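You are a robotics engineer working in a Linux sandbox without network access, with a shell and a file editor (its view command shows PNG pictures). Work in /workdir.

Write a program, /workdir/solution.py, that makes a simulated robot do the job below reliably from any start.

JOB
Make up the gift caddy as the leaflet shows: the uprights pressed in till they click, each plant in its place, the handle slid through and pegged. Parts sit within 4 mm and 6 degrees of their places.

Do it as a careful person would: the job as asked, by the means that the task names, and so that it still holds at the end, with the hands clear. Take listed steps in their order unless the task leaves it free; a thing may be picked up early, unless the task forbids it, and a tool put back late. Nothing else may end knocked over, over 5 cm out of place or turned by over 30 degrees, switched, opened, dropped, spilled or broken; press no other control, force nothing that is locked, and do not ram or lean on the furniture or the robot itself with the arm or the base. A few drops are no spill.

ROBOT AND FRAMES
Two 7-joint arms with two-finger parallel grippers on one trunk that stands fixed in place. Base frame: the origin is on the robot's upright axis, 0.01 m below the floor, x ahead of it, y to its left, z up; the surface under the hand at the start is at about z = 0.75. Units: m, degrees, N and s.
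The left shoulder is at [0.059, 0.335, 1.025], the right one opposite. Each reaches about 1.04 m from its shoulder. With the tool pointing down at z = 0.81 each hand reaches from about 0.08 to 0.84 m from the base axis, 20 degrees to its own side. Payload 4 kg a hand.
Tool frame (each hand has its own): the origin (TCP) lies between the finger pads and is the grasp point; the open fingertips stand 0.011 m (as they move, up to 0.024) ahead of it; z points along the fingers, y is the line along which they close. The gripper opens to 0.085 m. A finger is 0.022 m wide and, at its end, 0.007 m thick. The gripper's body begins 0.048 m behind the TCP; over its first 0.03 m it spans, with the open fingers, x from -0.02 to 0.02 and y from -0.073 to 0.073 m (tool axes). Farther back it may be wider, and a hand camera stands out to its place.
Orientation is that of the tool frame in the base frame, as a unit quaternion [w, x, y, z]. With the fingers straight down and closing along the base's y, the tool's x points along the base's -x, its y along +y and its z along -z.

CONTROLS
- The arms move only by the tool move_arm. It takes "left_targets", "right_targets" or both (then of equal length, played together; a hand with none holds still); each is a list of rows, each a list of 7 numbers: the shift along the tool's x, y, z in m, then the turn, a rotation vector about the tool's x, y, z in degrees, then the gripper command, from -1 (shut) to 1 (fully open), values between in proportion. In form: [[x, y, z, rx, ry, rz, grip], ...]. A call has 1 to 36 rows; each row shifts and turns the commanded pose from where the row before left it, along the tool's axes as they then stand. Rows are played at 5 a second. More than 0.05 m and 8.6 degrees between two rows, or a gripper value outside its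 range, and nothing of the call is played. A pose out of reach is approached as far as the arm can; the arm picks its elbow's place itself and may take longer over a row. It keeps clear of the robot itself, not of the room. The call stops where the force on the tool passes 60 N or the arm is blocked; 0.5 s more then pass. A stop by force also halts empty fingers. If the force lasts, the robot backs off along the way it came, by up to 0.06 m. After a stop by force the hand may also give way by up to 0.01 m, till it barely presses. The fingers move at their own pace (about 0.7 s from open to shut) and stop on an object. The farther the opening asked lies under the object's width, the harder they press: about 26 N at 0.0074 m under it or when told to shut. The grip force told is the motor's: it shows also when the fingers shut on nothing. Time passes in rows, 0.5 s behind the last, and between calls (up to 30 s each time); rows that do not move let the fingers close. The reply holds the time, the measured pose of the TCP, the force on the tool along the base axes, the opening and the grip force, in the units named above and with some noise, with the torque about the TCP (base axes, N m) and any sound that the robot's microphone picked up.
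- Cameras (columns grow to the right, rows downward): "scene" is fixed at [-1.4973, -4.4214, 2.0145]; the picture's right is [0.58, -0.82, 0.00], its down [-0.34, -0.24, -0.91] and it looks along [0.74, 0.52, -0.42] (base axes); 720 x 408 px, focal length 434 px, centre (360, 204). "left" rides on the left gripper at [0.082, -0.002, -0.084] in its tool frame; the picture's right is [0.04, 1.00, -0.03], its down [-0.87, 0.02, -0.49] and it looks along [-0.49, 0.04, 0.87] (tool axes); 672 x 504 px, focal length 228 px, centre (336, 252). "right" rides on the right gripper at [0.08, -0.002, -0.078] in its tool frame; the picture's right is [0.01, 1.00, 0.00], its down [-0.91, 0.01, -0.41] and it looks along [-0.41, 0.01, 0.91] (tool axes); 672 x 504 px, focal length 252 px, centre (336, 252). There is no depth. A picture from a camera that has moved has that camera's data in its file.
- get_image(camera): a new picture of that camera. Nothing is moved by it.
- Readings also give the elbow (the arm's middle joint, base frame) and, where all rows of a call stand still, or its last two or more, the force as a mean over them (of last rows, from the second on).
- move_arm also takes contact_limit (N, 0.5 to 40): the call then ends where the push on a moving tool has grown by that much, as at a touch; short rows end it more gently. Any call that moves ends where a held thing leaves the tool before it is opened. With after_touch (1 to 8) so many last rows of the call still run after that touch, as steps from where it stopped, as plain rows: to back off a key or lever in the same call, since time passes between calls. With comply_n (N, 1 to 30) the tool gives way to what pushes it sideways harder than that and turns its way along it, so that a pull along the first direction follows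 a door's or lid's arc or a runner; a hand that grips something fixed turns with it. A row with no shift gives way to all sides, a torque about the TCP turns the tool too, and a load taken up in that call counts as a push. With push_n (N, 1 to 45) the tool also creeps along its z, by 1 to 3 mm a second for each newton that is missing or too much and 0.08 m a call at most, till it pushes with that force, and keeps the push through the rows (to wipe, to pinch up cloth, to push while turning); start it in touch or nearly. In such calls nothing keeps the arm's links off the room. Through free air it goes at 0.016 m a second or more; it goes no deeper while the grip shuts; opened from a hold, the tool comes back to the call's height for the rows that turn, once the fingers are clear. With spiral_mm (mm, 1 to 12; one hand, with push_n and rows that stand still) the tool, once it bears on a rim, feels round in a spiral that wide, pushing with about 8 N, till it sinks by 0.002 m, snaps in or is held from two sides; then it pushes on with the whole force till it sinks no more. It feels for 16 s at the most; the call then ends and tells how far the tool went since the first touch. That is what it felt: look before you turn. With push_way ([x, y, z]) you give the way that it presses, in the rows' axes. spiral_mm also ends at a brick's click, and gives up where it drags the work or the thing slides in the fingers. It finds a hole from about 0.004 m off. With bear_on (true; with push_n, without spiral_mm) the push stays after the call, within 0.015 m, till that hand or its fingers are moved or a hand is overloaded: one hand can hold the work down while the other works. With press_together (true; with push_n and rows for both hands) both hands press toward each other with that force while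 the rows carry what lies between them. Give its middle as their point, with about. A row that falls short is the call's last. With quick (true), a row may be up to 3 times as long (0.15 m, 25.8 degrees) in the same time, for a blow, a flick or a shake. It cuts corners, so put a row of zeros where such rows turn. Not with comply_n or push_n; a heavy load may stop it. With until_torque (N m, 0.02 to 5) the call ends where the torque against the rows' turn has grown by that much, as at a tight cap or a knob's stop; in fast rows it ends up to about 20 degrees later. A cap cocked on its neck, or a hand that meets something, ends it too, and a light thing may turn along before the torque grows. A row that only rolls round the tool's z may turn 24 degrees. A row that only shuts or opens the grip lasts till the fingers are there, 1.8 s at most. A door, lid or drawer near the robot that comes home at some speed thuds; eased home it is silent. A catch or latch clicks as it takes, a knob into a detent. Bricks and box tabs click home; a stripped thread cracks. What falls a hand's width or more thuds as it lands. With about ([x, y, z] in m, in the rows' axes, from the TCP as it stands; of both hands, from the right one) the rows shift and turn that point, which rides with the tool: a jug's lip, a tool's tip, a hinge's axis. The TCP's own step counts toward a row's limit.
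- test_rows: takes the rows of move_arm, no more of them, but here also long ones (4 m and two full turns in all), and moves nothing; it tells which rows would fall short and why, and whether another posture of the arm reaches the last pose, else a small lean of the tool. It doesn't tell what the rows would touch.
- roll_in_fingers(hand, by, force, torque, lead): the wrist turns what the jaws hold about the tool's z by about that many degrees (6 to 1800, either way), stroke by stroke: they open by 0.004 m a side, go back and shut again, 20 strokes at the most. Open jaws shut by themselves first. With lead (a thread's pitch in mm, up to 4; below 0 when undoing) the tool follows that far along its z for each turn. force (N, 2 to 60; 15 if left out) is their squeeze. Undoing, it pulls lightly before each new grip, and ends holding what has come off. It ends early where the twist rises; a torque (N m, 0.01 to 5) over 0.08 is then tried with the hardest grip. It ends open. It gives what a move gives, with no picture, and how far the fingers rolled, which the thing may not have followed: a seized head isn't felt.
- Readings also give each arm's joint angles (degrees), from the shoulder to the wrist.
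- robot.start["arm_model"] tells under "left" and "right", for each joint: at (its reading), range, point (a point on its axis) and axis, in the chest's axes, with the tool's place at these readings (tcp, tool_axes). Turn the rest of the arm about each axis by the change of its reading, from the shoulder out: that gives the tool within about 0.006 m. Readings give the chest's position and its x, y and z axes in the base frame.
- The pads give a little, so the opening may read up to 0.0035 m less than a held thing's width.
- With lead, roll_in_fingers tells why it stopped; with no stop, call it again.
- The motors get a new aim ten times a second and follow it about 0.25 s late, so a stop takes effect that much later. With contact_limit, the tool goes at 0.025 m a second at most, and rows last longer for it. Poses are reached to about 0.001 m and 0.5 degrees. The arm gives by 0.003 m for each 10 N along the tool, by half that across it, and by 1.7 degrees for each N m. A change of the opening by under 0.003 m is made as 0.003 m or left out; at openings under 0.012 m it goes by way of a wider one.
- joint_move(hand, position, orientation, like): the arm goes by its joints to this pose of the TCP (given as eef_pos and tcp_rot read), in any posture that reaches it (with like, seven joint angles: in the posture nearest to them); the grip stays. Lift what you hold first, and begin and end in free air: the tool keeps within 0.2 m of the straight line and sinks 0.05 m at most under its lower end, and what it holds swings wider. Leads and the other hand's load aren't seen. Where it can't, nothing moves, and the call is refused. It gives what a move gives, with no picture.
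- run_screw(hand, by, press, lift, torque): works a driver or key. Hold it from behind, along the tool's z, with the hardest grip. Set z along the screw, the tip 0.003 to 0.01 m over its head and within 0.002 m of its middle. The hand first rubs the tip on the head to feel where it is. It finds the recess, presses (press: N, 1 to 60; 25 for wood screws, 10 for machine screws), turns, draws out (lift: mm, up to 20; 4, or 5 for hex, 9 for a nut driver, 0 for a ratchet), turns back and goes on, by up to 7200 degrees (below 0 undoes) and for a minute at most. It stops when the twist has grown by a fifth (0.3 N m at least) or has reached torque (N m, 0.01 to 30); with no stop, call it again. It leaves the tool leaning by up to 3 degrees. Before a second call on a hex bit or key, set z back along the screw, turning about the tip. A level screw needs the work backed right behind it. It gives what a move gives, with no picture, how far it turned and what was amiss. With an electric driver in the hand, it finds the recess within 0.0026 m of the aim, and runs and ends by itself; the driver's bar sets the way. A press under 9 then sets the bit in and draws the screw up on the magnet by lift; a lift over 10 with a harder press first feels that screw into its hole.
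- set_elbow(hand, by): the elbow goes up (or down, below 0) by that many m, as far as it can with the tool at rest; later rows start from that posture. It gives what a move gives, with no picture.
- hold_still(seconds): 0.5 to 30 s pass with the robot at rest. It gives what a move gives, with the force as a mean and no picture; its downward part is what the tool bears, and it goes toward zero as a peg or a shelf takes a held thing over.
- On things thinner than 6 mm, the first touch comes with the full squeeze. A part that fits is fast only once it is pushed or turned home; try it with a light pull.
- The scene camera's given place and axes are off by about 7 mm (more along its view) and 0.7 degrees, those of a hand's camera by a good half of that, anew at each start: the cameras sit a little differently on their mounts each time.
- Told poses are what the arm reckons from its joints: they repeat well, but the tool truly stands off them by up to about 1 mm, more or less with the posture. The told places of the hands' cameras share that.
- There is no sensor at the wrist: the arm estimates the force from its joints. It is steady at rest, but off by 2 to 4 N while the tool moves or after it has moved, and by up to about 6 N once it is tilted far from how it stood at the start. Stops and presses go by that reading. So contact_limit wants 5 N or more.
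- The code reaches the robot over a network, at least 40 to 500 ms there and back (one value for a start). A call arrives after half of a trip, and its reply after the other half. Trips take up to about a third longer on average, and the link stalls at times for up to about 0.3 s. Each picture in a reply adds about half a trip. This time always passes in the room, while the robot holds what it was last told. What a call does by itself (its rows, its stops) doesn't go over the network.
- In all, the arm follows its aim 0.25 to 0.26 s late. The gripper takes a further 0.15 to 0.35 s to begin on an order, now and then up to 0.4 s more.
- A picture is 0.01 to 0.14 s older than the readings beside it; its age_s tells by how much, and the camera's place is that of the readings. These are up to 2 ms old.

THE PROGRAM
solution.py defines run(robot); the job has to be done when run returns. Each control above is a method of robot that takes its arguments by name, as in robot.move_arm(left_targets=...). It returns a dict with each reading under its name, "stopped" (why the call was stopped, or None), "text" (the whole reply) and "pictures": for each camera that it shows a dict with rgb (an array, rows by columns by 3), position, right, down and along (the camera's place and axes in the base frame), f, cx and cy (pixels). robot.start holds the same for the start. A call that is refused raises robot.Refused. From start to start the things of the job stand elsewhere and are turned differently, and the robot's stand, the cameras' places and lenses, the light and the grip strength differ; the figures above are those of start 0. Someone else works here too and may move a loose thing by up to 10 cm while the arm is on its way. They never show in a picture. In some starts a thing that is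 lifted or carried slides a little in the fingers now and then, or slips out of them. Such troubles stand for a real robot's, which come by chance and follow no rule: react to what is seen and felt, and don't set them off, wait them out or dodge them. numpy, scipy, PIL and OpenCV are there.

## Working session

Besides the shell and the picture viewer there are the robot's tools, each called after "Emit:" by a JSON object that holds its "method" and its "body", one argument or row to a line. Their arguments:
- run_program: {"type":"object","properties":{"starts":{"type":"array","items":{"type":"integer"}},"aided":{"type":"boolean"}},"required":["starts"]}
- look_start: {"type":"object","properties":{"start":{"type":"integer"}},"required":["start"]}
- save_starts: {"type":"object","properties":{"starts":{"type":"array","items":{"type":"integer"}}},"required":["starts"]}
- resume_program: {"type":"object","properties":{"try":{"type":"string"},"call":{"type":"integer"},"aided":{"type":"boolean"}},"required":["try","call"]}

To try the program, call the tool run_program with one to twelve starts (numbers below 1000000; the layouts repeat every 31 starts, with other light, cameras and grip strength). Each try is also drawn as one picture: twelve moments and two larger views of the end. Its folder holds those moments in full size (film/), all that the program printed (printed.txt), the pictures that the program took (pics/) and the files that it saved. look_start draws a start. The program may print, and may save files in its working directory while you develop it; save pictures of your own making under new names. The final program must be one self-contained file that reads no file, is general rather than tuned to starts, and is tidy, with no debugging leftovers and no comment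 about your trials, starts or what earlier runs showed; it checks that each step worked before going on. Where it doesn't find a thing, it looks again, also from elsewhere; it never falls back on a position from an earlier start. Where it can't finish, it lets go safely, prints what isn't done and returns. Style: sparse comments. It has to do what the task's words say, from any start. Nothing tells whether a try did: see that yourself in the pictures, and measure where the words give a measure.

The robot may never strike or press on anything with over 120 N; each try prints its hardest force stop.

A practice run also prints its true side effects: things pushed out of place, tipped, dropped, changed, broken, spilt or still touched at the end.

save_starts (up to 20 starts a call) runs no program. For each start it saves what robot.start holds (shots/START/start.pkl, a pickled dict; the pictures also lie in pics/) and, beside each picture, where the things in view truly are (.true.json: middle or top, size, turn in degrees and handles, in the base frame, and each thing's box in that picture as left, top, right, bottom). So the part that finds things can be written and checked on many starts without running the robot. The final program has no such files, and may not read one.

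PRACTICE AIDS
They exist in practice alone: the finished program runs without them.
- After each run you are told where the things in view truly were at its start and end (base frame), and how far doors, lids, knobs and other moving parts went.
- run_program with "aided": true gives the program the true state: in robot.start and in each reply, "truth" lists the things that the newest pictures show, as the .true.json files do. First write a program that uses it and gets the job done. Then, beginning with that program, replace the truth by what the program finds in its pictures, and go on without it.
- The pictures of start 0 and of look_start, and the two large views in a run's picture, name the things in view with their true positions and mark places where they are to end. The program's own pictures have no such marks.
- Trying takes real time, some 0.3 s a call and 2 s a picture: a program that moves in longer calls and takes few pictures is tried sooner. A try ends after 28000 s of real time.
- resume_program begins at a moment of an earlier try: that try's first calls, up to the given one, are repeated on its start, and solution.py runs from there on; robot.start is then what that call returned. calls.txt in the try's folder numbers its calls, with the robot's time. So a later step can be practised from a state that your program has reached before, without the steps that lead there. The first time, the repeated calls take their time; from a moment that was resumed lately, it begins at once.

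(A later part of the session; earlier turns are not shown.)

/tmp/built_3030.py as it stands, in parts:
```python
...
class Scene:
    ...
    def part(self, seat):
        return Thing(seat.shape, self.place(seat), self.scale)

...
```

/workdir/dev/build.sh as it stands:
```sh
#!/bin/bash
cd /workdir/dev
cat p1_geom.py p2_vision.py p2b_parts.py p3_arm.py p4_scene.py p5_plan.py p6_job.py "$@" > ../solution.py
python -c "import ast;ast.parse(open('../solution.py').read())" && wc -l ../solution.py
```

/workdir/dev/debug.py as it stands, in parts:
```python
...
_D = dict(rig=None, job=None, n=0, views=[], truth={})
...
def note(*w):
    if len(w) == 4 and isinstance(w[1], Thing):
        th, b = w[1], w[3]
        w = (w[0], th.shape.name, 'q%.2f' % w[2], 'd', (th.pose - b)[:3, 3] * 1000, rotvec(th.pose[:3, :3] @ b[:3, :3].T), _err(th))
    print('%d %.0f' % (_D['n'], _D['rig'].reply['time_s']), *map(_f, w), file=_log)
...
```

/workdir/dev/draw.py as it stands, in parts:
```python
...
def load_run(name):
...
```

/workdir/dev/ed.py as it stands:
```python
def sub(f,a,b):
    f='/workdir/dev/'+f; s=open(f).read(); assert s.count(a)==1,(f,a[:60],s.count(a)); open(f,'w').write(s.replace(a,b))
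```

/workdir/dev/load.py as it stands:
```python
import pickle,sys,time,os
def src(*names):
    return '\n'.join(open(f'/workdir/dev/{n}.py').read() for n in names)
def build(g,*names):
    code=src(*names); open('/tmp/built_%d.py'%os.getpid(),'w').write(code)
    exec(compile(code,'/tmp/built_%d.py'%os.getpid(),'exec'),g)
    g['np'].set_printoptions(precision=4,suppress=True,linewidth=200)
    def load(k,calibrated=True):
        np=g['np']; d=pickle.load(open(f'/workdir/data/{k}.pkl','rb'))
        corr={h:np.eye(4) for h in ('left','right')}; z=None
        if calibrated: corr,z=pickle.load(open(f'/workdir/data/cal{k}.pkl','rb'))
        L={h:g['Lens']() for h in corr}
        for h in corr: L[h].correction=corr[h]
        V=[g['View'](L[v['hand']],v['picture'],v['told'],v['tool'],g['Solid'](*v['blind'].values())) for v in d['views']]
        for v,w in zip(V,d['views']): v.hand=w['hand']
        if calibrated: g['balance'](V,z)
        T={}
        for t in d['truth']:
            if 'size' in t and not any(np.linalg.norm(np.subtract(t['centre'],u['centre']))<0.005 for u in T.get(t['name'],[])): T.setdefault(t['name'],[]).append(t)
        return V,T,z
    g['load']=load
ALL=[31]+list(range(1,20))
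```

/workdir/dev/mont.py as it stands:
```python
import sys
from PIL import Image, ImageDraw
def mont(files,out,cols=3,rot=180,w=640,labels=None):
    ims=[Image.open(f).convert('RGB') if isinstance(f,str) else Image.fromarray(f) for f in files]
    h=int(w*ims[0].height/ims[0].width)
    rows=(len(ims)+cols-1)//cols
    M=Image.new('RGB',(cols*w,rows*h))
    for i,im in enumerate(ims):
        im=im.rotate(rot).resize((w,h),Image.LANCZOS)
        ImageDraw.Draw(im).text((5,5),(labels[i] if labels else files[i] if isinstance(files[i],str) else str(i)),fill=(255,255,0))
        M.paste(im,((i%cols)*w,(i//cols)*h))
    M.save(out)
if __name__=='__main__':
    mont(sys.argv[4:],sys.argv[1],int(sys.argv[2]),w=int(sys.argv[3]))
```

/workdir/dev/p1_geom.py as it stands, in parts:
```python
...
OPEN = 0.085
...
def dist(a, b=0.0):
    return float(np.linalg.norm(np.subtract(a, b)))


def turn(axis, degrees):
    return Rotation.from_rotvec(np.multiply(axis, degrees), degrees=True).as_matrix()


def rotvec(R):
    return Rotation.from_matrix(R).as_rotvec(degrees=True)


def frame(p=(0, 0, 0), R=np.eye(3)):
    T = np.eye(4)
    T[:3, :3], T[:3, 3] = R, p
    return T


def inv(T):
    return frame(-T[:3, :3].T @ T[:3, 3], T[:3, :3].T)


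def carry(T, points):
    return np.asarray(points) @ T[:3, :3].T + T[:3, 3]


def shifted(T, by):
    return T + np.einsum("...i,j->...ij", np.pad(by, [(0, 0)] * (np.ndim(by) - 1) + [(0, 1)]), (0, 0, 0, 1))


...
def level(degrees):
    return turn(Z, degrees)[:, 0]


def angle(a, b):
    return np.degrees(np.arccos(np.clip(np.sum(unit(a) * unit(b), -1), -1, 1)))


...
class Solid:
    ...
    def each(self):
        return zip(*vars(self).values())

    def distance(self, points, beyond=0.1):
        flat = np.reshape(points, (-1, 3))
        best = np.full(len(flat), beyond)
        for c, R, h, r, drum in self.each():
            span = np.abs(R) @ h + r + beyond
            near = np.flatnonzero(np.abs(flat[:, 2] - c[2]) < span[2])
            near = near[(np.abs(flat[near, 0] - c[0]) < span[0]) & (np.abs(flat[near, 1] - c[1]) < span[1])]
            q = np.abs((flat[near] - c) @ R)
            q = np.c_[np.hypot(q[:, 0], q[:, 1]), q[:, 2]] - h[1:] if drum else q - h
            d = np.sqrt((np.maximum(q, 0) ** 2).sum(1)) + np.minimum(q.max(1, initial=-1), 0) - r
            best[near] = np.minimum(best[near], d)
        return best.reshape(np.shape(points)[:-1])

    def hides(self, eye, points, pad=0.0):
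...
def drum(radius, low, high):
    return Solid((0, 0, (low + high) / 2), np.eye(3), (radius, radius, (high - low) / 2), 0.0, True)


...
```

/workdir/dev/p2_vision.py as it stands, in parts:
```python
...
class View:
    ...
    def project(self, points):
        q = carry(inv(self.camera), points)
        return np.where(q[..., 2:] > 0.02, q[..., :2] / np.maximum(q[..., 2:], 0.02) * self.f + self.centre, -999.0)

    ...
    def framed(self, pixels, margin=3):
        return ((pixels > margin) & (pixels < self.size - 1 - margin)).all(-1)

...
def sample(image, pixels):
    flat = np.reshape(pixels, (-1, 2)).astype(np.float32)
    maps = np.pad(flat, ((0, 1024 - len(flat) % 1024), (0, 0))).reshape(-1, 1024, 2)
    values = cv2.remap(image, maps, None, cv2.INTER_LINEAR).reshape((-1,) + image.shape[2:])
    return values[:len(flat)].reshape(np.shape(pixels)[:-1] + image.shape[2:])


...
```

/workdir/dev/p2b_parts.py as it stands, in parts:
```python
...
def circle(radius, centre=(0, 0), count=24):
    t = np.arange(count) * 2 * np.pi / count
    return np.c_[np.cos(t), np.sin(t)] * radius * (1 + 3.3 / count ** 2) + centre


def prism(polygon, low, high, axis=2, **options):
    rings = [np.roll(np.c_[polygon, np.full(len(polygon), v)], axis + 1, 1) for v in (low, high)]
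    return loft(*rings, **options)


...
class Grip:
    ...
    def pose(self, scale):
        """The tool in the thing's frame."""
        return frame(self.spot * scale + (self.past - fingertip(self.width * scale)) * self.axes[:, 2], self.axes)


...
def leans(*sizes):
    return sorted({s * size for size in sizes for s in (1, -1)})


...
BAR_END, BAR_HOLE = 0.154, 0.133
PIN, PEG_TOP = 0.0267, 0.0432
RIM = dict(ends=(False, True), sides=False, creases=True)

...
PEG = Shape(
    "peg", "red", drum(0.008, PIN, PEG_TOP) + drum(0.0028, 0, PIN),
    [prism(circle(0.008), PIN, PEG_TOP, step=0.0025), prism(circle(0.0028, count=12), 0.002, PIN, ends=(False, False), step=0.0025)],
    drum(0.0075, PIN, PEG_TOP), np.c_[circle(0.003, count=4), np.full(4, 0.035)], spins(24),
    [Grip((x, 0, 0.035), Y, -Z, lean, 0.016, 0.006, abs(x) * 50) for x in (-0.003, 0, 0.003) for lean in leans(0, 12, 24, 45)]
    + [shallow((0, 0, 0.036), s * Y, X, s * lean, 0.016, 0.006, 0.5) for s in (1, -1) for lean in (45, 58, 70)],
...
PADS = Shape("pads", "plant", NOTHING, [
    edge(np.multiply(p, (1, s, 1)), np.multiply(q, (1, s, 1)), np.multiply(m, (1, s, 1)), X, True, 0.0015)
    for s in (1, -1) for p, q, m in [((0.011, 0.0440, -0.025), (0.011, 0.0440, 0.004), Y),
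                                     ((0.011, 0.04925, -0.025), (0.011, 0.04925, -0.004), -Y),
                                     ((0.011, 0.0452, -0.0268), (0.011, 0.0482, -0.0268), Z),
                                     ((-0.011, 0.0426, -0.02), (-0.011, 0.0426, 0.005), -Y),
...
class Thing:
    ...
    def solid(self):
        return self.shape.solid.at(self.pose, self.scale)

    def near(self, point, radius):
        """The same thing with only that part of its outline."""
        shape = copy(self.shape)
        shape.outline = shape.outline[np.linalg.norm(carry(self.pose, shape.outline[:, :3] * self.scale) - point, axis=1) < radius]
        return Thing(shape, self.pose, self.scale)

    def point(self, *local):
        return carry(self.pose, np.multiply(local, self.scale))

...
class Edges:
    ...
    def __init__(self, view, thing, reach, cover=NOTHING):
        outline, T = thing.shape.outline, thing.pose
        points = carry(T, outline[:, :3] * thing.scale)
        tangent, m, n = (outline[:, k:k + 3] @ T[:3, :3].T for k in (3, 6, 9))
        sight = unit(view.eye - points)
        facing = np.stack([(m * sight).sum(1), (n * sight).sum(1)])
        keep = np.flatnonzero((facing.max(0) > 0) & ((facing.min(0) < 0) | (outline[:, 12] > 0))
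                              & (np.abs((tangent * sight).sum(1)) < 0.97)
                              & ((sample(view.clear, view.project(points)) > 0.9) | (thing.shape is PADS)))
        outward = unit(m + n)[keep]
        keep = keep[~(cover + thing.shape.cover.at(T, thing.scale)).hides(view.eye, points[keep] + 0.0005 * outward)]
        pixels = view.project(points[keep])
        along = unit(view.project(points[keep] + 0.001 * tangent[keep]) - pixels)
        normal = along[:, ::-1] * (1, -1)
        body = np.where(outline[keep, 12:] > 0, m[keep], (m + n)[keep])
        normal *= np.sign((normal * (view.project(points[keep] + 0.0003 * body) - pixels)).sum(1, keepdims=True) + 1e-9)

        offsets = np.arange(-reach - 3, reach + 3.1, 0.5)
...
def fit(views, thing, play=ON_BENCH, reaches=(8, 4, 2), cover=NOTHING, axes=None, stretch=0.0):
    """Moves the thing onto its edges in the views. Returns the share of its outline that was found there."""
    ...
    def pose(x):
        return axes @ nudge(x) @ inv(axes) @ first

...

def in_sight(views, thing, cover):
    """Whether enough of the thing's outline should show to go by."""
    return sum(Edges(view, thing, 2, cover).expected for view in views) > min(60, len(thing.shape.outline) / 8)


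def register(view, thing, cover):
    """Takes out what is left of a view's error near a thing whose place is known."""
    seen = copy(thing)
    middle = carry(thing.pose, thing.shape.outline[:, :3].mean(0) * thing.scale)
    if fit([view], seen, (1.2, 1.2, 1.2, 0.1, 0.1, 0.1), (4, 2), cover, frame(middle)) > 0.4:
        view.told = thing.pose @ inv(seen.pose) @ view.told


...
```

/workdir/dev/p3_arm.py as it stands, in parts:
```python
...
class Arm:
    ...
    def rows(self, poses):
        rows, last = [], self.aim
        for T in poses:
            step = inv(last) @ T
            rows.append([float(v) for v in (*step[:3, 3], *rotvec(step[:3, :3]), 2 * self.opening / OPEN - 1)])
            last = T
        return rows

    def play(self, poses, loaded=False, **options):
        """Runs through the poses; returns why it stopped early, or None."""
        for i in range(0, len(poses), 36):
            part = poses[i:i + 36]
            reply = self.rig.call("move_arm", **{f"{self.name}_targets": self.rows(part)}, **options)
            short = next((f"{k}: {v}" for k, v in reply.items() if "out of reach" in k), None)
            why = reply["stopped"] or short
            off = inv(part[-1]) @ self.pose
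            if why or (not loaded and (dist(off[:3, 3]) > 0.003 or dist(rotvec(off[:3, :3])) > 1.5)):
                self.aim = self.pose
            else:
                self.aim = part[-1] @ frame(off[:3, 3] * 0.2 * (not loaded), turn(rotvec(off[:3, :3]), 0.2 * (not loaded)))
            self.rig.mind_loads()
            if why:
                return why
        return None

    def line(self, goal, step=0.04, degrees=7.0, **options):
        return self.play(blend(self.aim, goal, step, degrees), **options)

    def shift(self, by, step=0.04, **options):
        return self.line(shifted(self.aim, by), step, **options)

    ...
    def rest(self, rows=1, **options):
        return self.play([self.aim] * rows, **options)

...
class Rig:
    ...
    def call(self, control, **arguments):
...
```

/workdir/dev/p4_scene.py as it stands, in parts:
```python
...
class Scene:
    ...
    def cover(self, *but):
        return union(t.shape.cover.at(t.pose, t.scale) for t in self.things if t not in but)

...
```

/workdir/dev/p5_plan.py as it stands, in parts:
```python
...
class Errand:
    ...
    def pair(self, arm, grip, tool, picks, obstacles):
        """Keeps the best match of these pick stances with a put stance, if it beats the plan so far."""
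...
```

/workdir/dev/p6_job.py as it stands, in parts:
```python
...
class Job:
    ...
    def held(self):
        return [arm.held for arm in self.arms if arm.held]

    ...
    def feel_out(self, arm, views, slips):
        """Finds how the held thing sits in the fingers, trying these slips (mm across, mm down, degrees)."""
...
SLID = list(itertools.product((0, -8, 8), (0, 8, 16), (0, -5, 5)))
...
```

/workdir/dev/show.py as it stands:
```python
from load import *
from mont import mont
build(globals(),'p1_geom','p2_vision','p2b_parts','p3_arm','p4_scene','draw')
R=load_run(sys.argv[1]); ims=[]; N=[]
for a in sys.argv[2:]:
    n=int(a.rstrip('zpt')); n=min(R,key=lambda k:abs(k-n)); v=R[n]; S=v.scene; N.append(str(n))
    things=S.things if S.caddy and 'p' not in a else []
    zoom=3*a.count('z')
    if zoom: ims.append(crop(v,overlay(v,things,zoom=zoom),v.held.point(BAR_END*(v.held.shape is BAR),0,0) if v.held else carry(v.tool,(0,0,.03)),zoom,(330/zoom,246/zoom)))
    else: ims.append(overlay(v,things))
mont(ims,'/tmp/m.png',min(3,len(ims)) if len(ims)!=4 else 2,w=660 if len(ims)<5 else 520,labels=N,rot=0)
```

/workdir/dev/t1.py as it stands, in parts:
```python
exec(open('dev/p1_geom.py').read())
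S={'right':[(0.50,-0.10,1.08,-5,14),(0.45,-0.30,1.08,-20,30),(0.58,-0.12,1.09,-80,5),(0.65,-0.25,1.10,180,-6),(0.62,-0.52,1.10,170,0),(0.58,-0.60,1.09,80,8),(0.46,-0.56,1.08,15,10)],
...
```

Emit:
{"method": "run_program", "body": {
  "starts": [5,13],
  "aided": true
}}

```text
start 5: the program ran to its end; ended at 512 s after 408 calls; force stops 0; side effects: none; picture: runs/024_start5/film.png
truly, at the start (base frame, m): plant caddy middle [0.532, -0.196, 0.753], turned 86.0 degrees; mini heather middle [0.666, 0.136, 0.806], turned 52.0 degrees; mini cyclamen middle [0.497, 0.081, 0.795], turned -98.0 degrees; mini heather middle [0.553, 0.019, 0.803], turned 137.0 degrees; mini heather middle [0.683, 0.216, 0.803], turned 109.0 degrees; mini cyclamen middle [0.395, 0.076, 0.795], turned 10.0 degrees; mini heather middle [0.492, 0.192, 0.806], turned 60.0 degrees; handle peg middle [0.407, -0.66, 0.755], turned 146.0 degrees; handle peg middle [0.455, -0.613, 0.755], turned -52.0 degrees; handle bar middle [0.401, -0.133, 0.743], turned 75.0 degrees; handle upright middle [0.62, -0.406, 0.837], turned 53.0 degrees; handle upright middle [0.578, -0.461, 0.837], turned 53.0 degrees; parts holder middle [0.572, -0.469, 0.746], turned -127.0 degrees
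truly, at the end (base frame, m): plant caddy middle [0.532, -0.196, 0.753], turned 86.0 degrees; mini heather middle [0.666, 0.136, 0.806], turned 52.0 degrees; mini cyclamen middle [0.497, 0.081, 0.795], turned -98.0 degrees; mini heather middle [0.553, 0.019, 0.803], turned 137.0 degrees; mini heather middle [0.683, 0.216, 0.803], turned 109.0 degrees; mini cyclamen middle [0.395, 0.076, 0.795], turned 10.0 degrees; mini heather middle [0.492, 0.192, 0.806], turned 60.0 degrees; handle peg middle [0.407, -0.66, 0.755], turned 146.0 degrees; handle peg middle [0.455, -0.613, 0.755], turned -52.0 degrees; handle bar middle [0.401, -0.133, 0.743], turned 75.0 degrees; handle upright middle [0.62, -0.406, 0.837], turned 53.0 degrees; handle upright middle [0.578, -0.461, 0.837], turned 53.0 degrees; parts holder middle [0.572, -0.469, 0.746], turned -127.0 degrees

start 13: the program ran to its end; ended at 617 s after 461 calls; force stops 0; side effects: none; picture: runs/024_start13/film.png
truly, at the start (base frame, m): plant caddy middle [0.536, -0.241, 0.768], turned -113.0 degrees; mini heather middle [0.569, 0.238, 0.818], turned -118.0 degrees; mini cyclamen middle [0.463, 0.226, 0.808], turned 142.0 degrees; mini heather middle [0.542, 0.085, 0.816], turned 164.0 degrees; mini heather middle [0.442, -0.003, 0.816], turned -78.0 degrees; mini cyclamen middle [0.463, 0.082, 0.808], turned -38.0 degrees; mini heather middle [0.657, 0.052, 0.818], turned 130.0 degrees; handle peg middle [0.548, -0.712, 0.77], turned -66.0 degrees; handle peg middle [0.419, -0.488, 0.77], turned -62.0 degrees; handle bar middle [0.368, -0.243, 0.758], turned -94.0 degrees; handle upright middle [0.571, -0.5, 0.848], turned 89.0 degrees; handle upright middle [0.57, -0.566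, 0.848], turned 89.0 degrees; parts holder middle [0.57, -0.577, 0.761], turned -91.0 degrees; leaflet middle [0.863, -0.244, 0.875], turned -92.0 degrees
truly, at the end (base frame, m): plant caddy middle [0.536, -0.241, 0.768], turned -113.0 degrees; mini heather middle [0.569, 0.238, 0.818], turned -118.0 degrees; mini cyclamen middle [0.463, 0.226, 0.808], turned 142.0 degrees; mini heather middle [0.542, 0.085, 0.816], turned 164.0 degrees; mini heather middle [0.442, -0.003, 0.816], turned -78.0 degrees; mini cyclamen middle [0.463, 0.082, 0.808], turned -38.0 degrees; mini heather middle [0.657, 0.052, 0.818], turned 130.0 degrees; handle peg middle [0.419, -0.488, 0.77], turned -62.0 degrees; handle bar middle [0.368, -0.243, 0.758], turned -94.0 degrees; handle upright middle [0.571, -0.5, 0.848], turned 89.0 degrees; handle upright middle [0.57, -0.566, 0.848], turned 89.0 degrees; parts holder middle [0.57, -0.577, 0.761], turned -91.0 degrees; leaflet middle [0.863, -0.244, 0.875], turned -92.0 degrees; baby pumpkin middle [0.459, 0.589, 0.766], turned 11.0 degrees; card punnet right front ear middle [0.483, 0.733, 0.749], turned to 0.0 degrees (shut 90.0, open 0.0); card punnet front wall middle [0.487, 0.856, 0.749], turned to -0.0 degrees (shut 90.0, open 0.0)
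truly, parts that move: card punnet right front ear turns from 90 (shut) to 0 (open) degrees: 0 at the start, 0 to 0 on the way, 0 at the end; card punnet front wall turns from 90 (shut) to 0 (open) degrees: -0 at the start, -0 to -0 on the way, -0 at the end
```

```bash
cd /workdir/runs && python - <<'EOF'
import pickle,glob,numpy as np
o=sum((pickle.load(open(f,'rb')) for f in glob.glob('024_*/out.pkl')),[])
for far in (False,True):
    for m in 'ABCDE':
        e=np.array([r[2:] for r in o if r[0]==m and r[1]==far]); print(far,m,len(e),'rms',np.sqrt((e**2).mean(0)).round(2),'max',e.max(0).round(2))
EOF
```

```text
False A 13 rms [0.38 0.43] max [0.74 0.65]
False B 13 rms [0.51 0.48] max [0.89 1.04]
False C 13 rms [0.61 0.67] max [0.96 1.03]
False D 13 rms [0.49 0.49] max [0.86 0.96]
False E 13 rms [0.64 0.72] max [1.12 1.  ]
True A 13 rms [1.11 1.22] max [2.13 2.2 ]
True B 13 rms [0.39 0.84] max [0.61 1.67]
True C 13 rms [0.82 0.7 ] max [1.55 1.16]
True D 13 rms [0.44 0.48] max [1.04 0.86]
True E 13 rms [0.58 0.61] max [0.93 1.14]
```

```bash
cd /workdir/dev && cat > e12.py <<'EOF'


def run(robot):
    rig=Rig(robot); _D['rig']=rig; R=rig.arms['right']; h=R.pose; ax=level(86.5); lat=np.cross(Z,ax)
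    def tr():
        T=rig.call('get_image',camera='right')['truth']
        p=[t for t in T if t['name']=='handle peg' and t['centre'][2]>.85][0]; b=[t for t in T if t['name']=='handle bar'][0]
        return np.array(p['centre'])*1000,p['tilt'],np.array(b['centre'])*1000
    def at():
        e=carry(R.pose,(0,0,.053))-carry(h,(0,0,.053)); return np.array([e@ax,e@lat,e[2]])*1000
    for _ in range(6): R.rest(2,loaded=True); note('rest',at())
    R.line(shifted(h,.003*Z),loaded=True)
    for _ in range(8): note('rest',at()); R.rest(1,loaded=True)
    note(*tr())
    for d,offs in ((lat,(0,1,-1,1.5,-1.5,2,-2,2.6,-2.6)),(ax,(0,1,-1,1.5,-1.5,2,-2,3))):
        for o in offs:
            R.line(shifted(h,d*o/1000),loaded=True); R.rest(2,loaded=True); a=at(); R.shift(-.011*Z,.002,loaded=True); R.rest(2,loaded=True)
            note(o,a,at(),R.force,*tr()); R.shift(.011*Z,loaded=True)
EOF
./build.sh debug.py e12.py
```

```text
2015 ../solution.py
```

Emit:
{"method": "resume_program", "body": {
  "try": "023_start5",
  "call": 389,
  "aided": true
}}

```text
start 5: the program ran to its end; ended at 837 s after 118 calls; force stops 0; side effects: none; picture: runs/025_start5/film.png
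truly, at the start (base frame, m): plant caddy middle [0.532, -0.196, 0.753], turned 86.0 degrees; mini heather middle [0.666, 0.136, 0.806], turned 52.0 degrees; mini cyclamen middle [0.497, 0.081, 0.795], turned -98.0 degrees; mini heather middle [0.553, 0.019, 0.803], turned 137.0 degrees; mini heather middle [0.683, 0.216, 0.803], turned 109.0 degrees; mini cyclamen middle [0.395, 0.076, 0.795], turned 10.0 degrees; mini heather middle [0.492, 0.192, 0.806], turned 60.0 degrees; handle peg middle [0.407, -0.66, 0.755], turned 146.0 degrees; handle peg middle [0.455, -0.613, 0.755], turned -52.0 degrees; handle bar middle [0.401, -0.133, 0.743], turned 75.0 degrees; handle upright middle [0.62, -0.406, 0.837], turned 53.0 degrees; handle upright middle [0.578, -0.461, 0.837], turned 53.0 degrees; parts holder middle [0.572, -0.469, 0.746], turned -127.0 degrees
truly, at the end (base frame, m): plant caddy middle [0.532, -0.196, 0.753], turned 86.0 degrees; mini heather middle [0.49, -0.12, 0.812], turned 16.0 degrees; mini cyclamen middle [0.579, -0.2, 0.801], turned -131.0 degrees; mini heather middle [0.481, -0.265, 0.81], turned 87.0 degrees; mini heather middle [0.585, -0.128, 0.81], turned 164.0 degrees; mini cyclamen middle [0.485, -0.193, 0.801], turned -54.0 degrees; mini heather middle [0.574, -0.273, 0.812], turned -79.0 degrees; handle peg middle [0.542, -0.059, 0.912], turned 3.0 degrees; handle bar middle [0.532, -0.2, 0.908], turned 86.0 degrees; handle upright middle [0.54, -0.076, 0.839], turned 86.0 degrees; handle upright middle [0.524, -0.317, 0.839], turned 86.0 degrees; leaflet middle [0.862, -0.158, 0.872], turned -105.0 degrees
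truly, parts that move: card punnet right inner wall turns from 90 (shut) to 0 (open) degrees: -0 at the start, -0 to -0 on the way, -0 at the end; card punnet right wall top turns from 90 (shut) to 0 (open) degrees: -0 at the start, -0 to -0 on the way, -0 at the end
```

```bash
cd /workdir/runs && cat 025_*/log.txt
```

```text
1 719 rest [-0.0 -0.0 -0.0]
2 720 rest [-0.0 -0.0 -0.0]
3 721 rest [0.0 0.0 0.0]
4 722 rest [0.0 0.0 0.0]
5 723 rest [0.0 0.0 0.0]
6 724 rest [0.0 0.0 0.0]
7 725 rest [-0.0 0.4 2.5]
8 726 rest [-0.0 0.3 2.7]
9 727 rest [-0.0 0.3 2.6]
10 728 rest [0.1 0.3 2.6]
11 729 rest [-0.0 0.3 2.6]
12 730 rest [-0.0 0.3 2.6]
13 731 rest [0.1 0.3 2.6]
14 732 rest [-0.0 0.3 2.6]
16 732 [542.0 -59.0 912.0] 0 [532.0 -200.0 908.0]
21 738 0 [0.0 0.0 -0.5] [0.3 0.0 -10.8] [-0.7 -0.6 1.8] [542.0 -59.0 912.0] 0 [532.0 -200.0 908.0]
27 744 1 [0.8 0.7 -0.4] [0.6 0.7 -10.9] [-0.1 -0.1 1.3] [542.0 -59.0 912.0] 0 [532.0 -200.0 908.0]
33 750 -1 [0.9 -1.2 -0.1] [1.2 -1.3 -10.4] [-0.7 -0.1 0.6] [542.0 -59.0 912.0] 0 [532.0 -200.0 908.0]
39 756 1.5 [1.5 1.4 0.5] [1.3 1.4 -10.6] [-0.5 -1.7 1.0] [542.0 -59.0 912.0] 0 [532.0 -200.0 908.0]
45 762 -1.5 [1.5 -1.5 0.8] [1.7 -1.6 -10.3] [0.1 -1.5 1.0] [542.0 -59.0 912.0] 0 [532.0 -200.0 908.0]
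51 768 2 [1.8 1.9 0.1] [1.9 1.9 -9.9] [-1.3 -1.5 1.0] [542.0 -59.0 912.0] 0 [532.0 -200.0 908.0]
57 774 -2 [1.8 -2.0 1.0] [2.0 -1.9 -10.1] [-0.7 0.4 0.6] [542.0 -59.0 912.0] 0 [532.0 -200.0 908.0]
63 781 2.6 [2.7 2.5 0.6] [2.9 2.4 -9.6] [0.1 -1.3 0.0] [542.0 -59.0 912.0] 0 [532.0 -200.0 908.0]
69 787 -2.6 [2.2 -2.7 1.5] [2.4 -2.6 -9.3] [-0.8 -0.4 0.5] [542.0 -59.0 912.0] 0 [532.0 -200.0 908.0]
75 793 0 [2.7 0.2 1.4] [3.1 -0.2 -9.3] [-1.1 -1.3 1.5] [542.0 -59.0 912.0] 0 [532.0 -200.0 908.0]
81 799 1 [4.1 -0.4 1.3] [4.2 -0.3 -9.1] [-1.1 -0.1 0.6] [542.0 -59.0 912.0] 0 [532.0 -200.0 908.0]
87 805 -1 [2.6 -0.0 1.7] [2.7 -0.1 -9.0] [-0.1 -0.7 0.2] [542.0 -59.0 912.0] 0 [532.0 -200.0 908.0]
93 811 1.5 [5.2 0.0 2.1] [5.2 -0.2 -8.8] [-0.7 -0.2 1.5] [542.0 -59.0 912.0] 0 [532.0 -200.0 908.0]
99 818 -1.5 [2.7 -0.4 2.3] [2.8 -0.2 -8.4] [-0.8 -0.5 0.7] [542.0 -59.0 912.0] 0 [532.0 -200.0 908.0]
105 824 2 [6.2 0.2 2.6] [6.1 -0.0 -7.8] [-0.3 -0.6 0.5] [542.0 -59.0 912.0] 0 [532.0 -200.0 908.0]
111 830 -2 [2.9 0.3 2.5] [3.0 0.1 -7.9] [-0.1 0.0 0.3] [542.0 -59.0 912.0] 0 [532.0 -200.0 908.0]
117 836 3 [8.1 -0.0 3.1] [8.3 0.1 -8.1] [0.2 -0.7 0.0] [542.0 -59.0 912.0] 0 [532.0 -200.0 908.0]
```

```bash
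cd /workdir/dev && python - <<'EOF'
from ed import sub
sub('p3_arm.py','''        rows, last = [], self.aim
        for T in poses:
            step = inv(last) @ T
            rows.append([float(v) for v in (*step[:3, 3], *rotvec(step[:3, :3]), 2 * self.opening / OPEN - 1)])
            last = T
        return rows
''','''        """The rows, in the controller's steps of 0.1 mm and 0.1 degrees, and the pose at which they end."""
        rows, last = [], self.aim
        for T in poses:
            step = inv(last) @ T
            shift, spin = step[:3, 3].round(4), rotvec(step[:3, :3]).round(1)
            rows.append([float(v) for v in (*shift, *spin, 2 * self.opening / OPEN - 1)])
            last = last @ frame(shift, turn(spin, 1))
        return rows, last
''')
sub('p3_arm.py','''            part = poses[i:i + 36]
            reply = self.rig.call("move_arm", **{f"{self.name}_targets": self.rows(part)}, **options)
''','''            rows, end = self.rows(poses[i:i + 36])
            reply = self.rig.call("move_arm", **{f"{self.name}_targets": rows}, **options)
''')
sub('p3_arm.py','off = inv(part[-1]) @ self.pose','off = inv(end) @ self.pose')
sub('p3_arm.py','self.aim = part[-1] @ frame(','self.aim = end @ frame(')
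sub('e12.py',"h=R.pose;","h=R.pose; R.opening=0;")
sub('e12.py',"    for _ in range(6): R.rest(2,loaded=True); note('rest',at())\n","")
sub('e12.py',"    for _ in range(8): note('rest',at()); R.rest(1,loaded=True)\n","")
EOF
./build.sh debug.py e12.py
```

```text
2015 ../solution.py
```

Emit:
{"method": "resume_program", "body": {
  "try": "023_start5",
  "call": 389,
  "aided": true
}}

```text
start 5: the program ran to its end; ended at 823 s after 104 calls; force stops 0; side effects: caddy peg1 is still touched; picture: runs/026_start5/film.png
truly, at the start (base frame, m): plant caddy middle [0.532, -0.196, 0.753], turned 86.0 degrees; mini heather middle [0.666, 0.136, 0.806], turned 52.0 degrees; mini cyclamen middle [0.497, 0.081, 0.795], turned -98.0 degrees; mini heather middle [0.553, 0.019, 0.803], turned 137.0 degrees; mini heather middle [0.683, 0.216, 0.803], turned 109.0 degrees; mini cyclamen middle [0.395, 0.076, 0.795], turned 10.0 degrees; mini heather middle [0.492, 0.192, 0.806], turned 60.0 degrees; handle peg middle [0.407, -0.66, 0.755], turned 146.0 degrees; handle peg middle [0.455, -0.613, 0.755], turned -52.0 degrees; handle bar middle [0.401, -0.133, 0.743], turned 75.0 degrees; handle upright middle [0.62, -0.406, 0.837], turned 53.0 degrees; handle upright middle [0.578, -0.461, 0.837], turned 53.0 degrees; parts holder middle [0.572, -0.469, 0.746], turned -127.0 degrees
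truly, at the end (base frame, m): plant caddy middle [0.532, -0.196, 0.753], turned 86.0 degrees; mini heather middle [0.49, -0.12, 0.812], turned 16.0 degrees; mini cyclamen middle [0.579, -0.2, 0.801], turned -131.0 degrees; mini heather middle [0.482, -0.265, 0.81], turned 87.0 degrees; mini heather middle [0.585, -0.128, 0.81], turned 164.0 degrees; mini cyclamen middle [0.485, -0.193, 0.801], turned -54.0 degrees; mini heather middle [0.574, -0.273, 0.812], turned -79.0 degrees; handle peg middle [0.407, -0.66, 0.755], turned 146.0 degrees; handle peg middle [0.541, -0.052, 0.947], turned 6.0 degrees; handle bar middle [0.532, -0.198, 0.908], turned 86.0 degrees; handle upright middle [0.54, -0.076, 0.839], turned 86.0 degrees; handle upright middle [0.524, -0.317, 0.839], turned 86.0 degrees; leaflet middle [0.862, -0.158, 0.872], turned -105.0 degrees
```

```bash
cd /workdir/runs && cat 026_*/log.txt
```

```text
2 718 [541.0 -56.0 950.0] 2 [532.0 -197.0 908.0]
7 723 0 [0.0 -0.1 0.1] [0.1 0.1 -11.5] [0.0 -0.2 0.4] [541.0 -56.0 936.0] 2 [532.0 -197.0 908.0]
13 730 1 [-0.1 -0.1 -0.3] [0.2 0.9 -11.3] [-1.0 -1.2 2.0] [540.0 -55.0 937.0] 2 [532.0 -197.0 908.0]
19 736 -1 [0.1 -1.3 -0.2] [0.5 -1.2 -11.2] [-1.7 0.0 1.0] [542.0 -56.0 937.0] 2 [532.0 -197.0 908.0]
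25 742 1.5 [0.3 1.7 -0.6] [0.5 1.5 -6.7] [-1.5 -0.1 7.2] [539.0 -55.0 941.0] 2 [532.0 -197.0 908.0]
31 748 -1.5 [0.1 -1.2 -0.8] [0.1 -1.2 -11.0] [-1.0 0.1 1.7] [542.0 -56.0 937.0] 2 [532.0 -197.0 908.0]
37 754 2 [0.4 1.4 -0.6] [0.4 1.8 -6.7] [-3.0 -0.6 9.3] [539.0 -56.0 941.0] 1 [532.0 -197.0 908.0]
43 760 -2 [0.1 -2.4 -0.6] [0.4 -2.0 -11.4] [-0.4 0.4 1.5] [543.0 -56.0 937.0] 1 [532.0 -197.0 908.0]
49 767 2.6 [-0.0 2.4 -0.4] [0.3 2.4 -6.9] [-1.7 -1.4 8.1] [538.0 -55.0 941.0] 1 [532.0 -197.0 908.0]
55 773 -2.6 [-0.1 -2.3 -0.5] [0.1 -2.2 -11.7] [-2.2 1.5 0.5] [543.0 -56.0 936.0] 1 [532.0 -197.0 908.0]
61 779 0 [0.0 -0.1 -0.1] [0.0 -0.4 -11.3] [0.5 -0.1 -0.6] [541.0 -56.0 937.0] 1 [532.0 -197.0 908.0]
67 785 1 [1.1 -0.4 -0.4] [1.2 -0.4 -11.0] [-2.0 -0.8 1.0] [541.0 -55.0 937.0] 1 [532.0 -197.0 908.0]
73 791 -1 [-0.5 -0.1 -0.2] [-0.4 -0.4 -11.7] [-1.0 -0.5 1.2] [541.0 -56.0 936.0] 1 [532.0 -197.0 908.0]
79 797 1.5 [1.5 0.3 -0.2] [1.3 -0.2 -10.9] [-0.3 -0.6 1.8] [541.0 -55.0 937.0] 1 [532.0 -197.0 908.0]
85 804 -1.5 [-0.7 0.2 -0.7] [-1.2 -0.7 -6.9] [-1.4 -2.5 9.2] [541.0 -57.0 935.0] 2 [531.0 -197.0 908.0]
91 810 2 [2.3 0.1 -0.7] [2.7 -0.5 -6.8] [-2.1 -2.1 7.5] [541.0 -53.0 941.0] 3 [532.0 -197.0 908.0]
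97 816 -2 [-1.8 -0.3 -0.5] [-1.7 -0.0 -11.2] [-0.7 -0.6 0.5] [541.0 -57.0 937.0] 2 [532.0 -197.0 908.0]
103 822 3 [3.2 0.2 -0.5] [3.3 -0.2 -6.7] [-0.7 -1.3 7.9] [541.0 -52.0 941.0] 2 [532.0 -198.0 908.0]
```

```bash
cd /workdir/dev
python - <<'EOF'
from ed import sub
sub('p2b_parts.py','''    [prism(circle(0.008), PIN, PEG_TOP, step=0.0025), prism(circle(0.0028, count=12), 0.002, PIN, ends=(False, False), step=0.0025)],
    drum(0.0075, PIN, PEG_TOP),''','''    [prism(circle(0.008), PIN + 0.001, PEG_TOP - 0.001, **WALLS), prism(circle(0.0028), 0.0015, PIN, **WALLS),
     prism(circle(0.0076), PIN + 0.0004, PEG_TOP - 0.0004, sides=False),
     prism(circle(0.0023, count=16), 0.0004, PIN, ends=(True, False), sides=False)],
    drum(0.0072, PIN + 0.0005, PEG_TOP - 0.0005) + drum(0.002, 0.001, PIN),''')
sub('p2b_parts.py','''RIM = dict(''','''WALLS = dict(ends=(False, False), step=0.0018)
RIM = dict(''')
sub('p2b_parts.py','''                              & (np.abs((tangent * sight).sum(1)) < 0.97)
                              & ((sample(view.clear, view.project(points)) > 0.9) | (thing.shape is PADS)))
''','''                              & (np.abs((tangent * sight).sum(1)) < 0.97) & view.framed(view.project(points)))
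        if thing.shape is not PADS:
            doubtful = keep[sample(view.clear, view.project(points[keep])) < 0.9]
            keep = np.setdiff1d(keep, doubtful[view.blind.hides(view.eye, points[doubtful], 0.0012)])
''')
sub('p1_geom.py','''        for c, R, h, r, drum in self.each():
            o, d = (eye''','''        for c, R, h, r, drum in self.each() if len(rays) else ():
            o, d = (eye''')
sub('p2b_parts.py','''def in_sight(''','''def fit_bar(views, bar, cover, point):
    """Fits the threaded handle, which may have slid lengthwise, by its end nearest to a point."""
    side = np.sign((point - bar.middle) @ bar.pose[:3, 0])
    hole, tries = bar.point(side * BAR_HOLE, 0, 0.01), []
    for slide in leans(0, 0.003, 0.006, 0.009, 0.012, 0.015, 0.018):
        end = bar.near(hole, 0.05)
        end.pose = end.pose @ frame(slide * X)
        fit(views, end, (3, 1, 1, 0.2, 0.1, 0.1), (5, 3, 2), cover, frame(hole, bar.pose[:3, :3]))
        end.shape.outline = end.shape.outline[np.abs(end.shape.outline[:, 3]) < 0.99]
        tries.append((fit(views, copy(end), np.zeros(6), (3,), cover) - abs(slide) * 5, end.pose))
    quality, bar.pose = max(tries, key=lambda pair: pair[0])
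    return quality


def in_sight(''')
EOF
cat > t_peg.py <<'EOF'
from load import *
build(globals(),'p1_geom','p2_vision','p2b_parts','p3_arm','p4_scene','p5_plan','p6_job','draw')
def f(a): return '['+' '.join('%.1f'%x for x in a)+']'
class A: pass
for run in sys.argv[1:]:
    R=load_run(run); ns=[k for k in R if R[k].held and R[k].held.shape is PEG]
    for a,b in zip(ns,ns[1:]):
        va,vb=R[a],R[b]
        if va.d['hand'] not in va.d['held'] or vb.d['hand'] in vb.d['held'] or dist(va.held.pose,vb.held.pose)>.002: continue
        S=vb.scene; peg=vb.held; bar=S.bar_seat.part; T=vb.d['truth']+va.d['truth']
        if bar.solid.distance(peg.pose[:3,3])>.06: continue
        tp=min((t for t in T if t['name']=='handle peg'),key=lambda t:dist(t['centre'],peg.middle)); tb=[t for t in T if t['name']=='handle bar'][0]
        e0=(bar.middle-tb['centre'])*1000; t0=time.time()
        q=fit_bar([va,vb],bar,S.cover(bar),peg.middle); hole=min((bar.point(s*BAR_HOLE,0,0) for s in(1,-1)),key=lambda p:dist(p,peg.middle))
        for v in(va,vb): register(v,bar.near(hole,.05),S.cover(bar))
        arm=A(); arm.held=peg; arm.pose=va.d['pose']; arm.hold=inv(arm.pose)@peg.pose; arm.take=lambda t:0; J=A(); J.scene=S
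        q2=Job.feel_out(J,arm,[va,vb],SLID)
        eb=(bar.middle-tb['centre'])*1000; ep=(peg.middle-tp['centre'])*1000
        print(b,'bar %.2f'%q,f(e0),f(eb),'peg %.2f'%q2,f(ep-eb),'tilt %.1f'%angle(peg.pose[:3,2],Z),tp['tilt'],'%.1fs'%(time.time()-t0))
EOF
python t_peg.py 023_start13 023_start5 023_start8
```

```text
419 bar 0.72 [-1.2 -2.7 2.9] [0.6 0.5 1.3] peg 0.81 [-0.6 -0.6 -1.1] tilt 0.3 2 1.4s
427 bar 0.82 [-0.5 0.2 1.8] [0.0 0.7 1.3] peg 0.67 [0.3 -0.8 -1.5] tilt 2.6 4 1.4s
433 bar 0.79 [0.0 0.8 1.3] [0.0 0.6 1.3] peg 0.68 [0.2 -0.4 -1.6] tilt 3.5 5 1.4s
440 bar 0.80 [0.1 0.6 1.2] [0.3 0.5 1.0] peg 0.71 [0.5 -0.4 -1.1] tilt 1.3 3 1.4s
449 bar 0.76 [-1.9 -4.3 1.0] [-0.3 0.7 1.3] peg 0.67 [0.6 -1.1 -2.3] tilt 8.2 9 1.4s
456 bar 0.81 [-1.7 -3.6 1.2] [0.2 0.8 1.0] peg 0.73 [0.1 -0.8 -0.4] tilt 0.6 1 1.4s
463 bar 0.72 [-2.3 -4.9 1.1] [-0.1 0.5 1.3] peg 0.69 [0.2 -1.1 -1.2] tilt 2.0 1 1.4s
467 bar 0.64 [-3.2 -6.9 1.3] [-0.0 0.5 1.2] peg 0.68 [-0.3 -0.8 -1.1] tilt 2.5 1 1.5s
476 bar 0.73 [-3.4 -7.5 1.3] [0.2 0.5 1.3] peg 0.68 [-0.5 -0.6 -1.4] tilt 2.3 0 1.5s
483 bar 0.74 [-3.0 -6.9 1.4] [0.5 0.8 1.0] peg 0.65 [-1.2 0.3 -1.4] tilt 3.3 3 1.4s
490 bar 0.73 [-3.0 -7.4 1.1] [0.2 0.4 1.2] peg 0.65 [0.1 -0.5 -0.9] tilt 5.1 3 1.4s
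499 bar 0.70 [-3.3 -7.7 1.1] [0.4 0.3 0.9] peg 0.74 [-0.7 -0.3 -0.4] tilt 2.9 3 1.4s
510 bar 0.85 [-3.9 -8.4 0.6] [-0.8 1.0 1.0] peg 0.87 [1.2 -0.5 -0.3] tilt 3.1 3 0.6s
518 bar 0.84 [-4.1 -7.8 1.1] [-0.3 1.1 1.0] peg 0.68 [0.2 -1.2 -1.4] tilt 0.9 1 1.4s
525 bar 0.80 [-3.1 -6.7 0.9] [0.1 1.2 1.0] peg 0.65 [0.3 -1.3 -1.5] tilt 0.7 2 1.4s
532 bar 0.84 [-2.2 -4.5 1.1] [0.2 1.1 1.0] peg 0.70 [0.2 -1.3 -1.6] tilt 2.4 4 1.4s
541 bar 0.74 [-1.2 -1.8 1.0] [-0.1 0.8 1.0] peg 0.71 [0.3 -1.2 -1.3] tilt 3.2 4 1.4s
548 bar 0.80 [-0.1 0.2 1.0] [0.2 0.6 0.8] peg 0.64 [-0.1 -0.7 -1.3] tilt 2.1 1 1.4s
557 bar 0.84 [0.4 0.5 0.8] [0.6 0.5 0.8] peg 0.71 [-0.3 -0.1 -0.6] tilt 1.2 1 1.3s
564 bar 0.86 [0.4 0.6 0.9] [0.6 0.5 0.7] peg 0.69 [-0.6 -1.2 -1.1] tilt 1.2 1 1.3s
571 bar 0.82 [-0.5 0.6 0.7] [-0.5 0.6 0.8] peg 0.58 [1.0 -0.0 -2.0] tilt 4.0 4 1.3s
687 bar 0.96 [0.2 -0.0 2.0] [-0.2 -0.7 1.3] peg 0.81 [-0.1 0.2 -1.0] tilt 0.5 1 1.3s
695 bar 0.83 [-0.2 -0.7 0.9] [-0.1 -0.9 0.7] peg 0.76 [-0.3 0.2 -1.5] tilt 1.8 3 1.3s
377 bar 0.95 [0.7 -1.1 0.6] [0.0 -0.9 0.4] peg 0.88 [0.2 0.8 -0.6] tilt 1.8 1 0.5s
385 bar 0.87 [0.1 -0.9 0.3] [-0.1 -0.6 0.6] peg 0.74 [-0.2 0.5 -1.4] tilt 0.2 1 1.3s
431 bar 0.93 [0.1 -0.0 0.8] [-0.0 0.2 -2.0] peg 0.86 [-0.2 -0.2 2.1] tilt 1.6 1 0.5s
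439 bar 0.80 [-0.3 0.2 -1.6] [-0.4 0.6 -2.0] peg 0.85 [0.6 -0.5 1.3] tilt 0.9 2 0.5s
446 bar 0.91 [0.0 0.6 -1.5] [0.2 0.8 -1.5] peg 0.82 [0.5 -0.5 1.3] tilt 0.6 0 1.1s
453 bar 0.92 [0.4 0.8 -1.5] [0.3 0.6 -1.6] peg 0.80 [0.0 -0.7 0.8] tilt 0.3 1 1.3s
410 bar 0.95 [-0.3 1.6 0.0] [-0.1 0.2 0.8] peg 0.91 [0.7 0.3 -0.6] tilt 0.2 0 0.5s
418 bar 0.93 [-0.3 0.2 0.7] [-0.3 0.2 0.8] peg 0.83 [0.8 0.0 -1.7] tilt 4.2 5 0.6s
456 bar 0.81 [1.1 -1.7 0.4] [-0.1 -1.0 0.2] peg 0.83 [0.3 0.5 -0.5] tilt 2.0 1 0.6s
464 bar 0.77 [-0.6 -0.9 0.2] [-0.7 -0.5 0.3] peg 0.76 [1.0 1.6 0.1] tilt 1.2 1 1.4s
471 bar 0.86 [-0.6 -0.3 0.3] [-0.6 -0.3 0.3] peg 0.70 [0.6 0.7 -0.1] tilt 0.6 2 1.4s
478 bar 0.89 [-0.5 -0.2 0.3] [-0.4 -0.0 0.3] peg 0.82 [0.7 0.9 0.3] tilt 1.1 2 1.4s
```

```bash
cd /workdir/runs && awk '$1>=700' 023_start13/log.txt | grep -v "refit caddy\|check.*heather\|check.*cycl\|check upright\| off \|check handle" | cut -c1-160; cd ../dev; python show.py 023_start4 446 440 428 415 412 409
```

```text
714 1300 push 8 None [-0.4 1.7 8.0] [] [0.7 -0.2 -0.8]
717 1303 TROUBLE no peg within reach
758 1414 check peg q0.81 d [0.2 -0.1 -1.4] [0.1 -0.1 -0.0] err [-0.5 0.1 -1.0] tilt 0
758 1414 found red [8.1 8.1 7.8 7.6 6.8 6.6 6.4 6.3]
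758 1414 stray peg q1.00 d [0.0 0.0 0.0] [0.0 0.0 0.0] err [440.1 769.4 42.9] tilt 92
758 1414 PLAN left peg [821.3 751.0] w16 lean -24 short 17 worth 4.1 seat [133.0 0.0 148.8]
762 1454 refit peg q0.22 d [-0.3 -1.6 0.0] [-0.0 0.0 -0.0] err [439.8 767.8 42.9] tilt 92
762 1454 TROUBLE the peg isn't where it was
804 1539 check peg q0.85 d [-0.3 -0.2 0.1] [0.1 0.2 -0.0] err [-0.6 -0.3 -1.0] tilt 0
804 1539 found plant [3.0]
804 1539 found red [9.9 9.7 9.7 9.3 9.3 9.1 9.1 8.7]
804 1539 stray peg q1.00 d [0.0 0.0 0.0] [0.0 0.0 0.0] err [444.2 773.4 41.0] tilt 92
804 1539 TROUBLE no peg within reach
848 1672 check peg q0.81 d [0.5 -0.2 -0.3] [-0.2 -0.0 0.0] err [-0.2 -0.2 -1.1] tilt 0
848 1672 found red [8.1 7.5 7.5 7.2 6.7 6.4 6.4 6.1]
848 1672 stray peg q1.00 d [0.0 0.0 0.0] [0.0 0.0 0.0] err [-0.8 -0.0 2.6] tilt 92
848 1672 TROUBLE no peg within reach
849 1707 END cpu 285.6 11111111110
```

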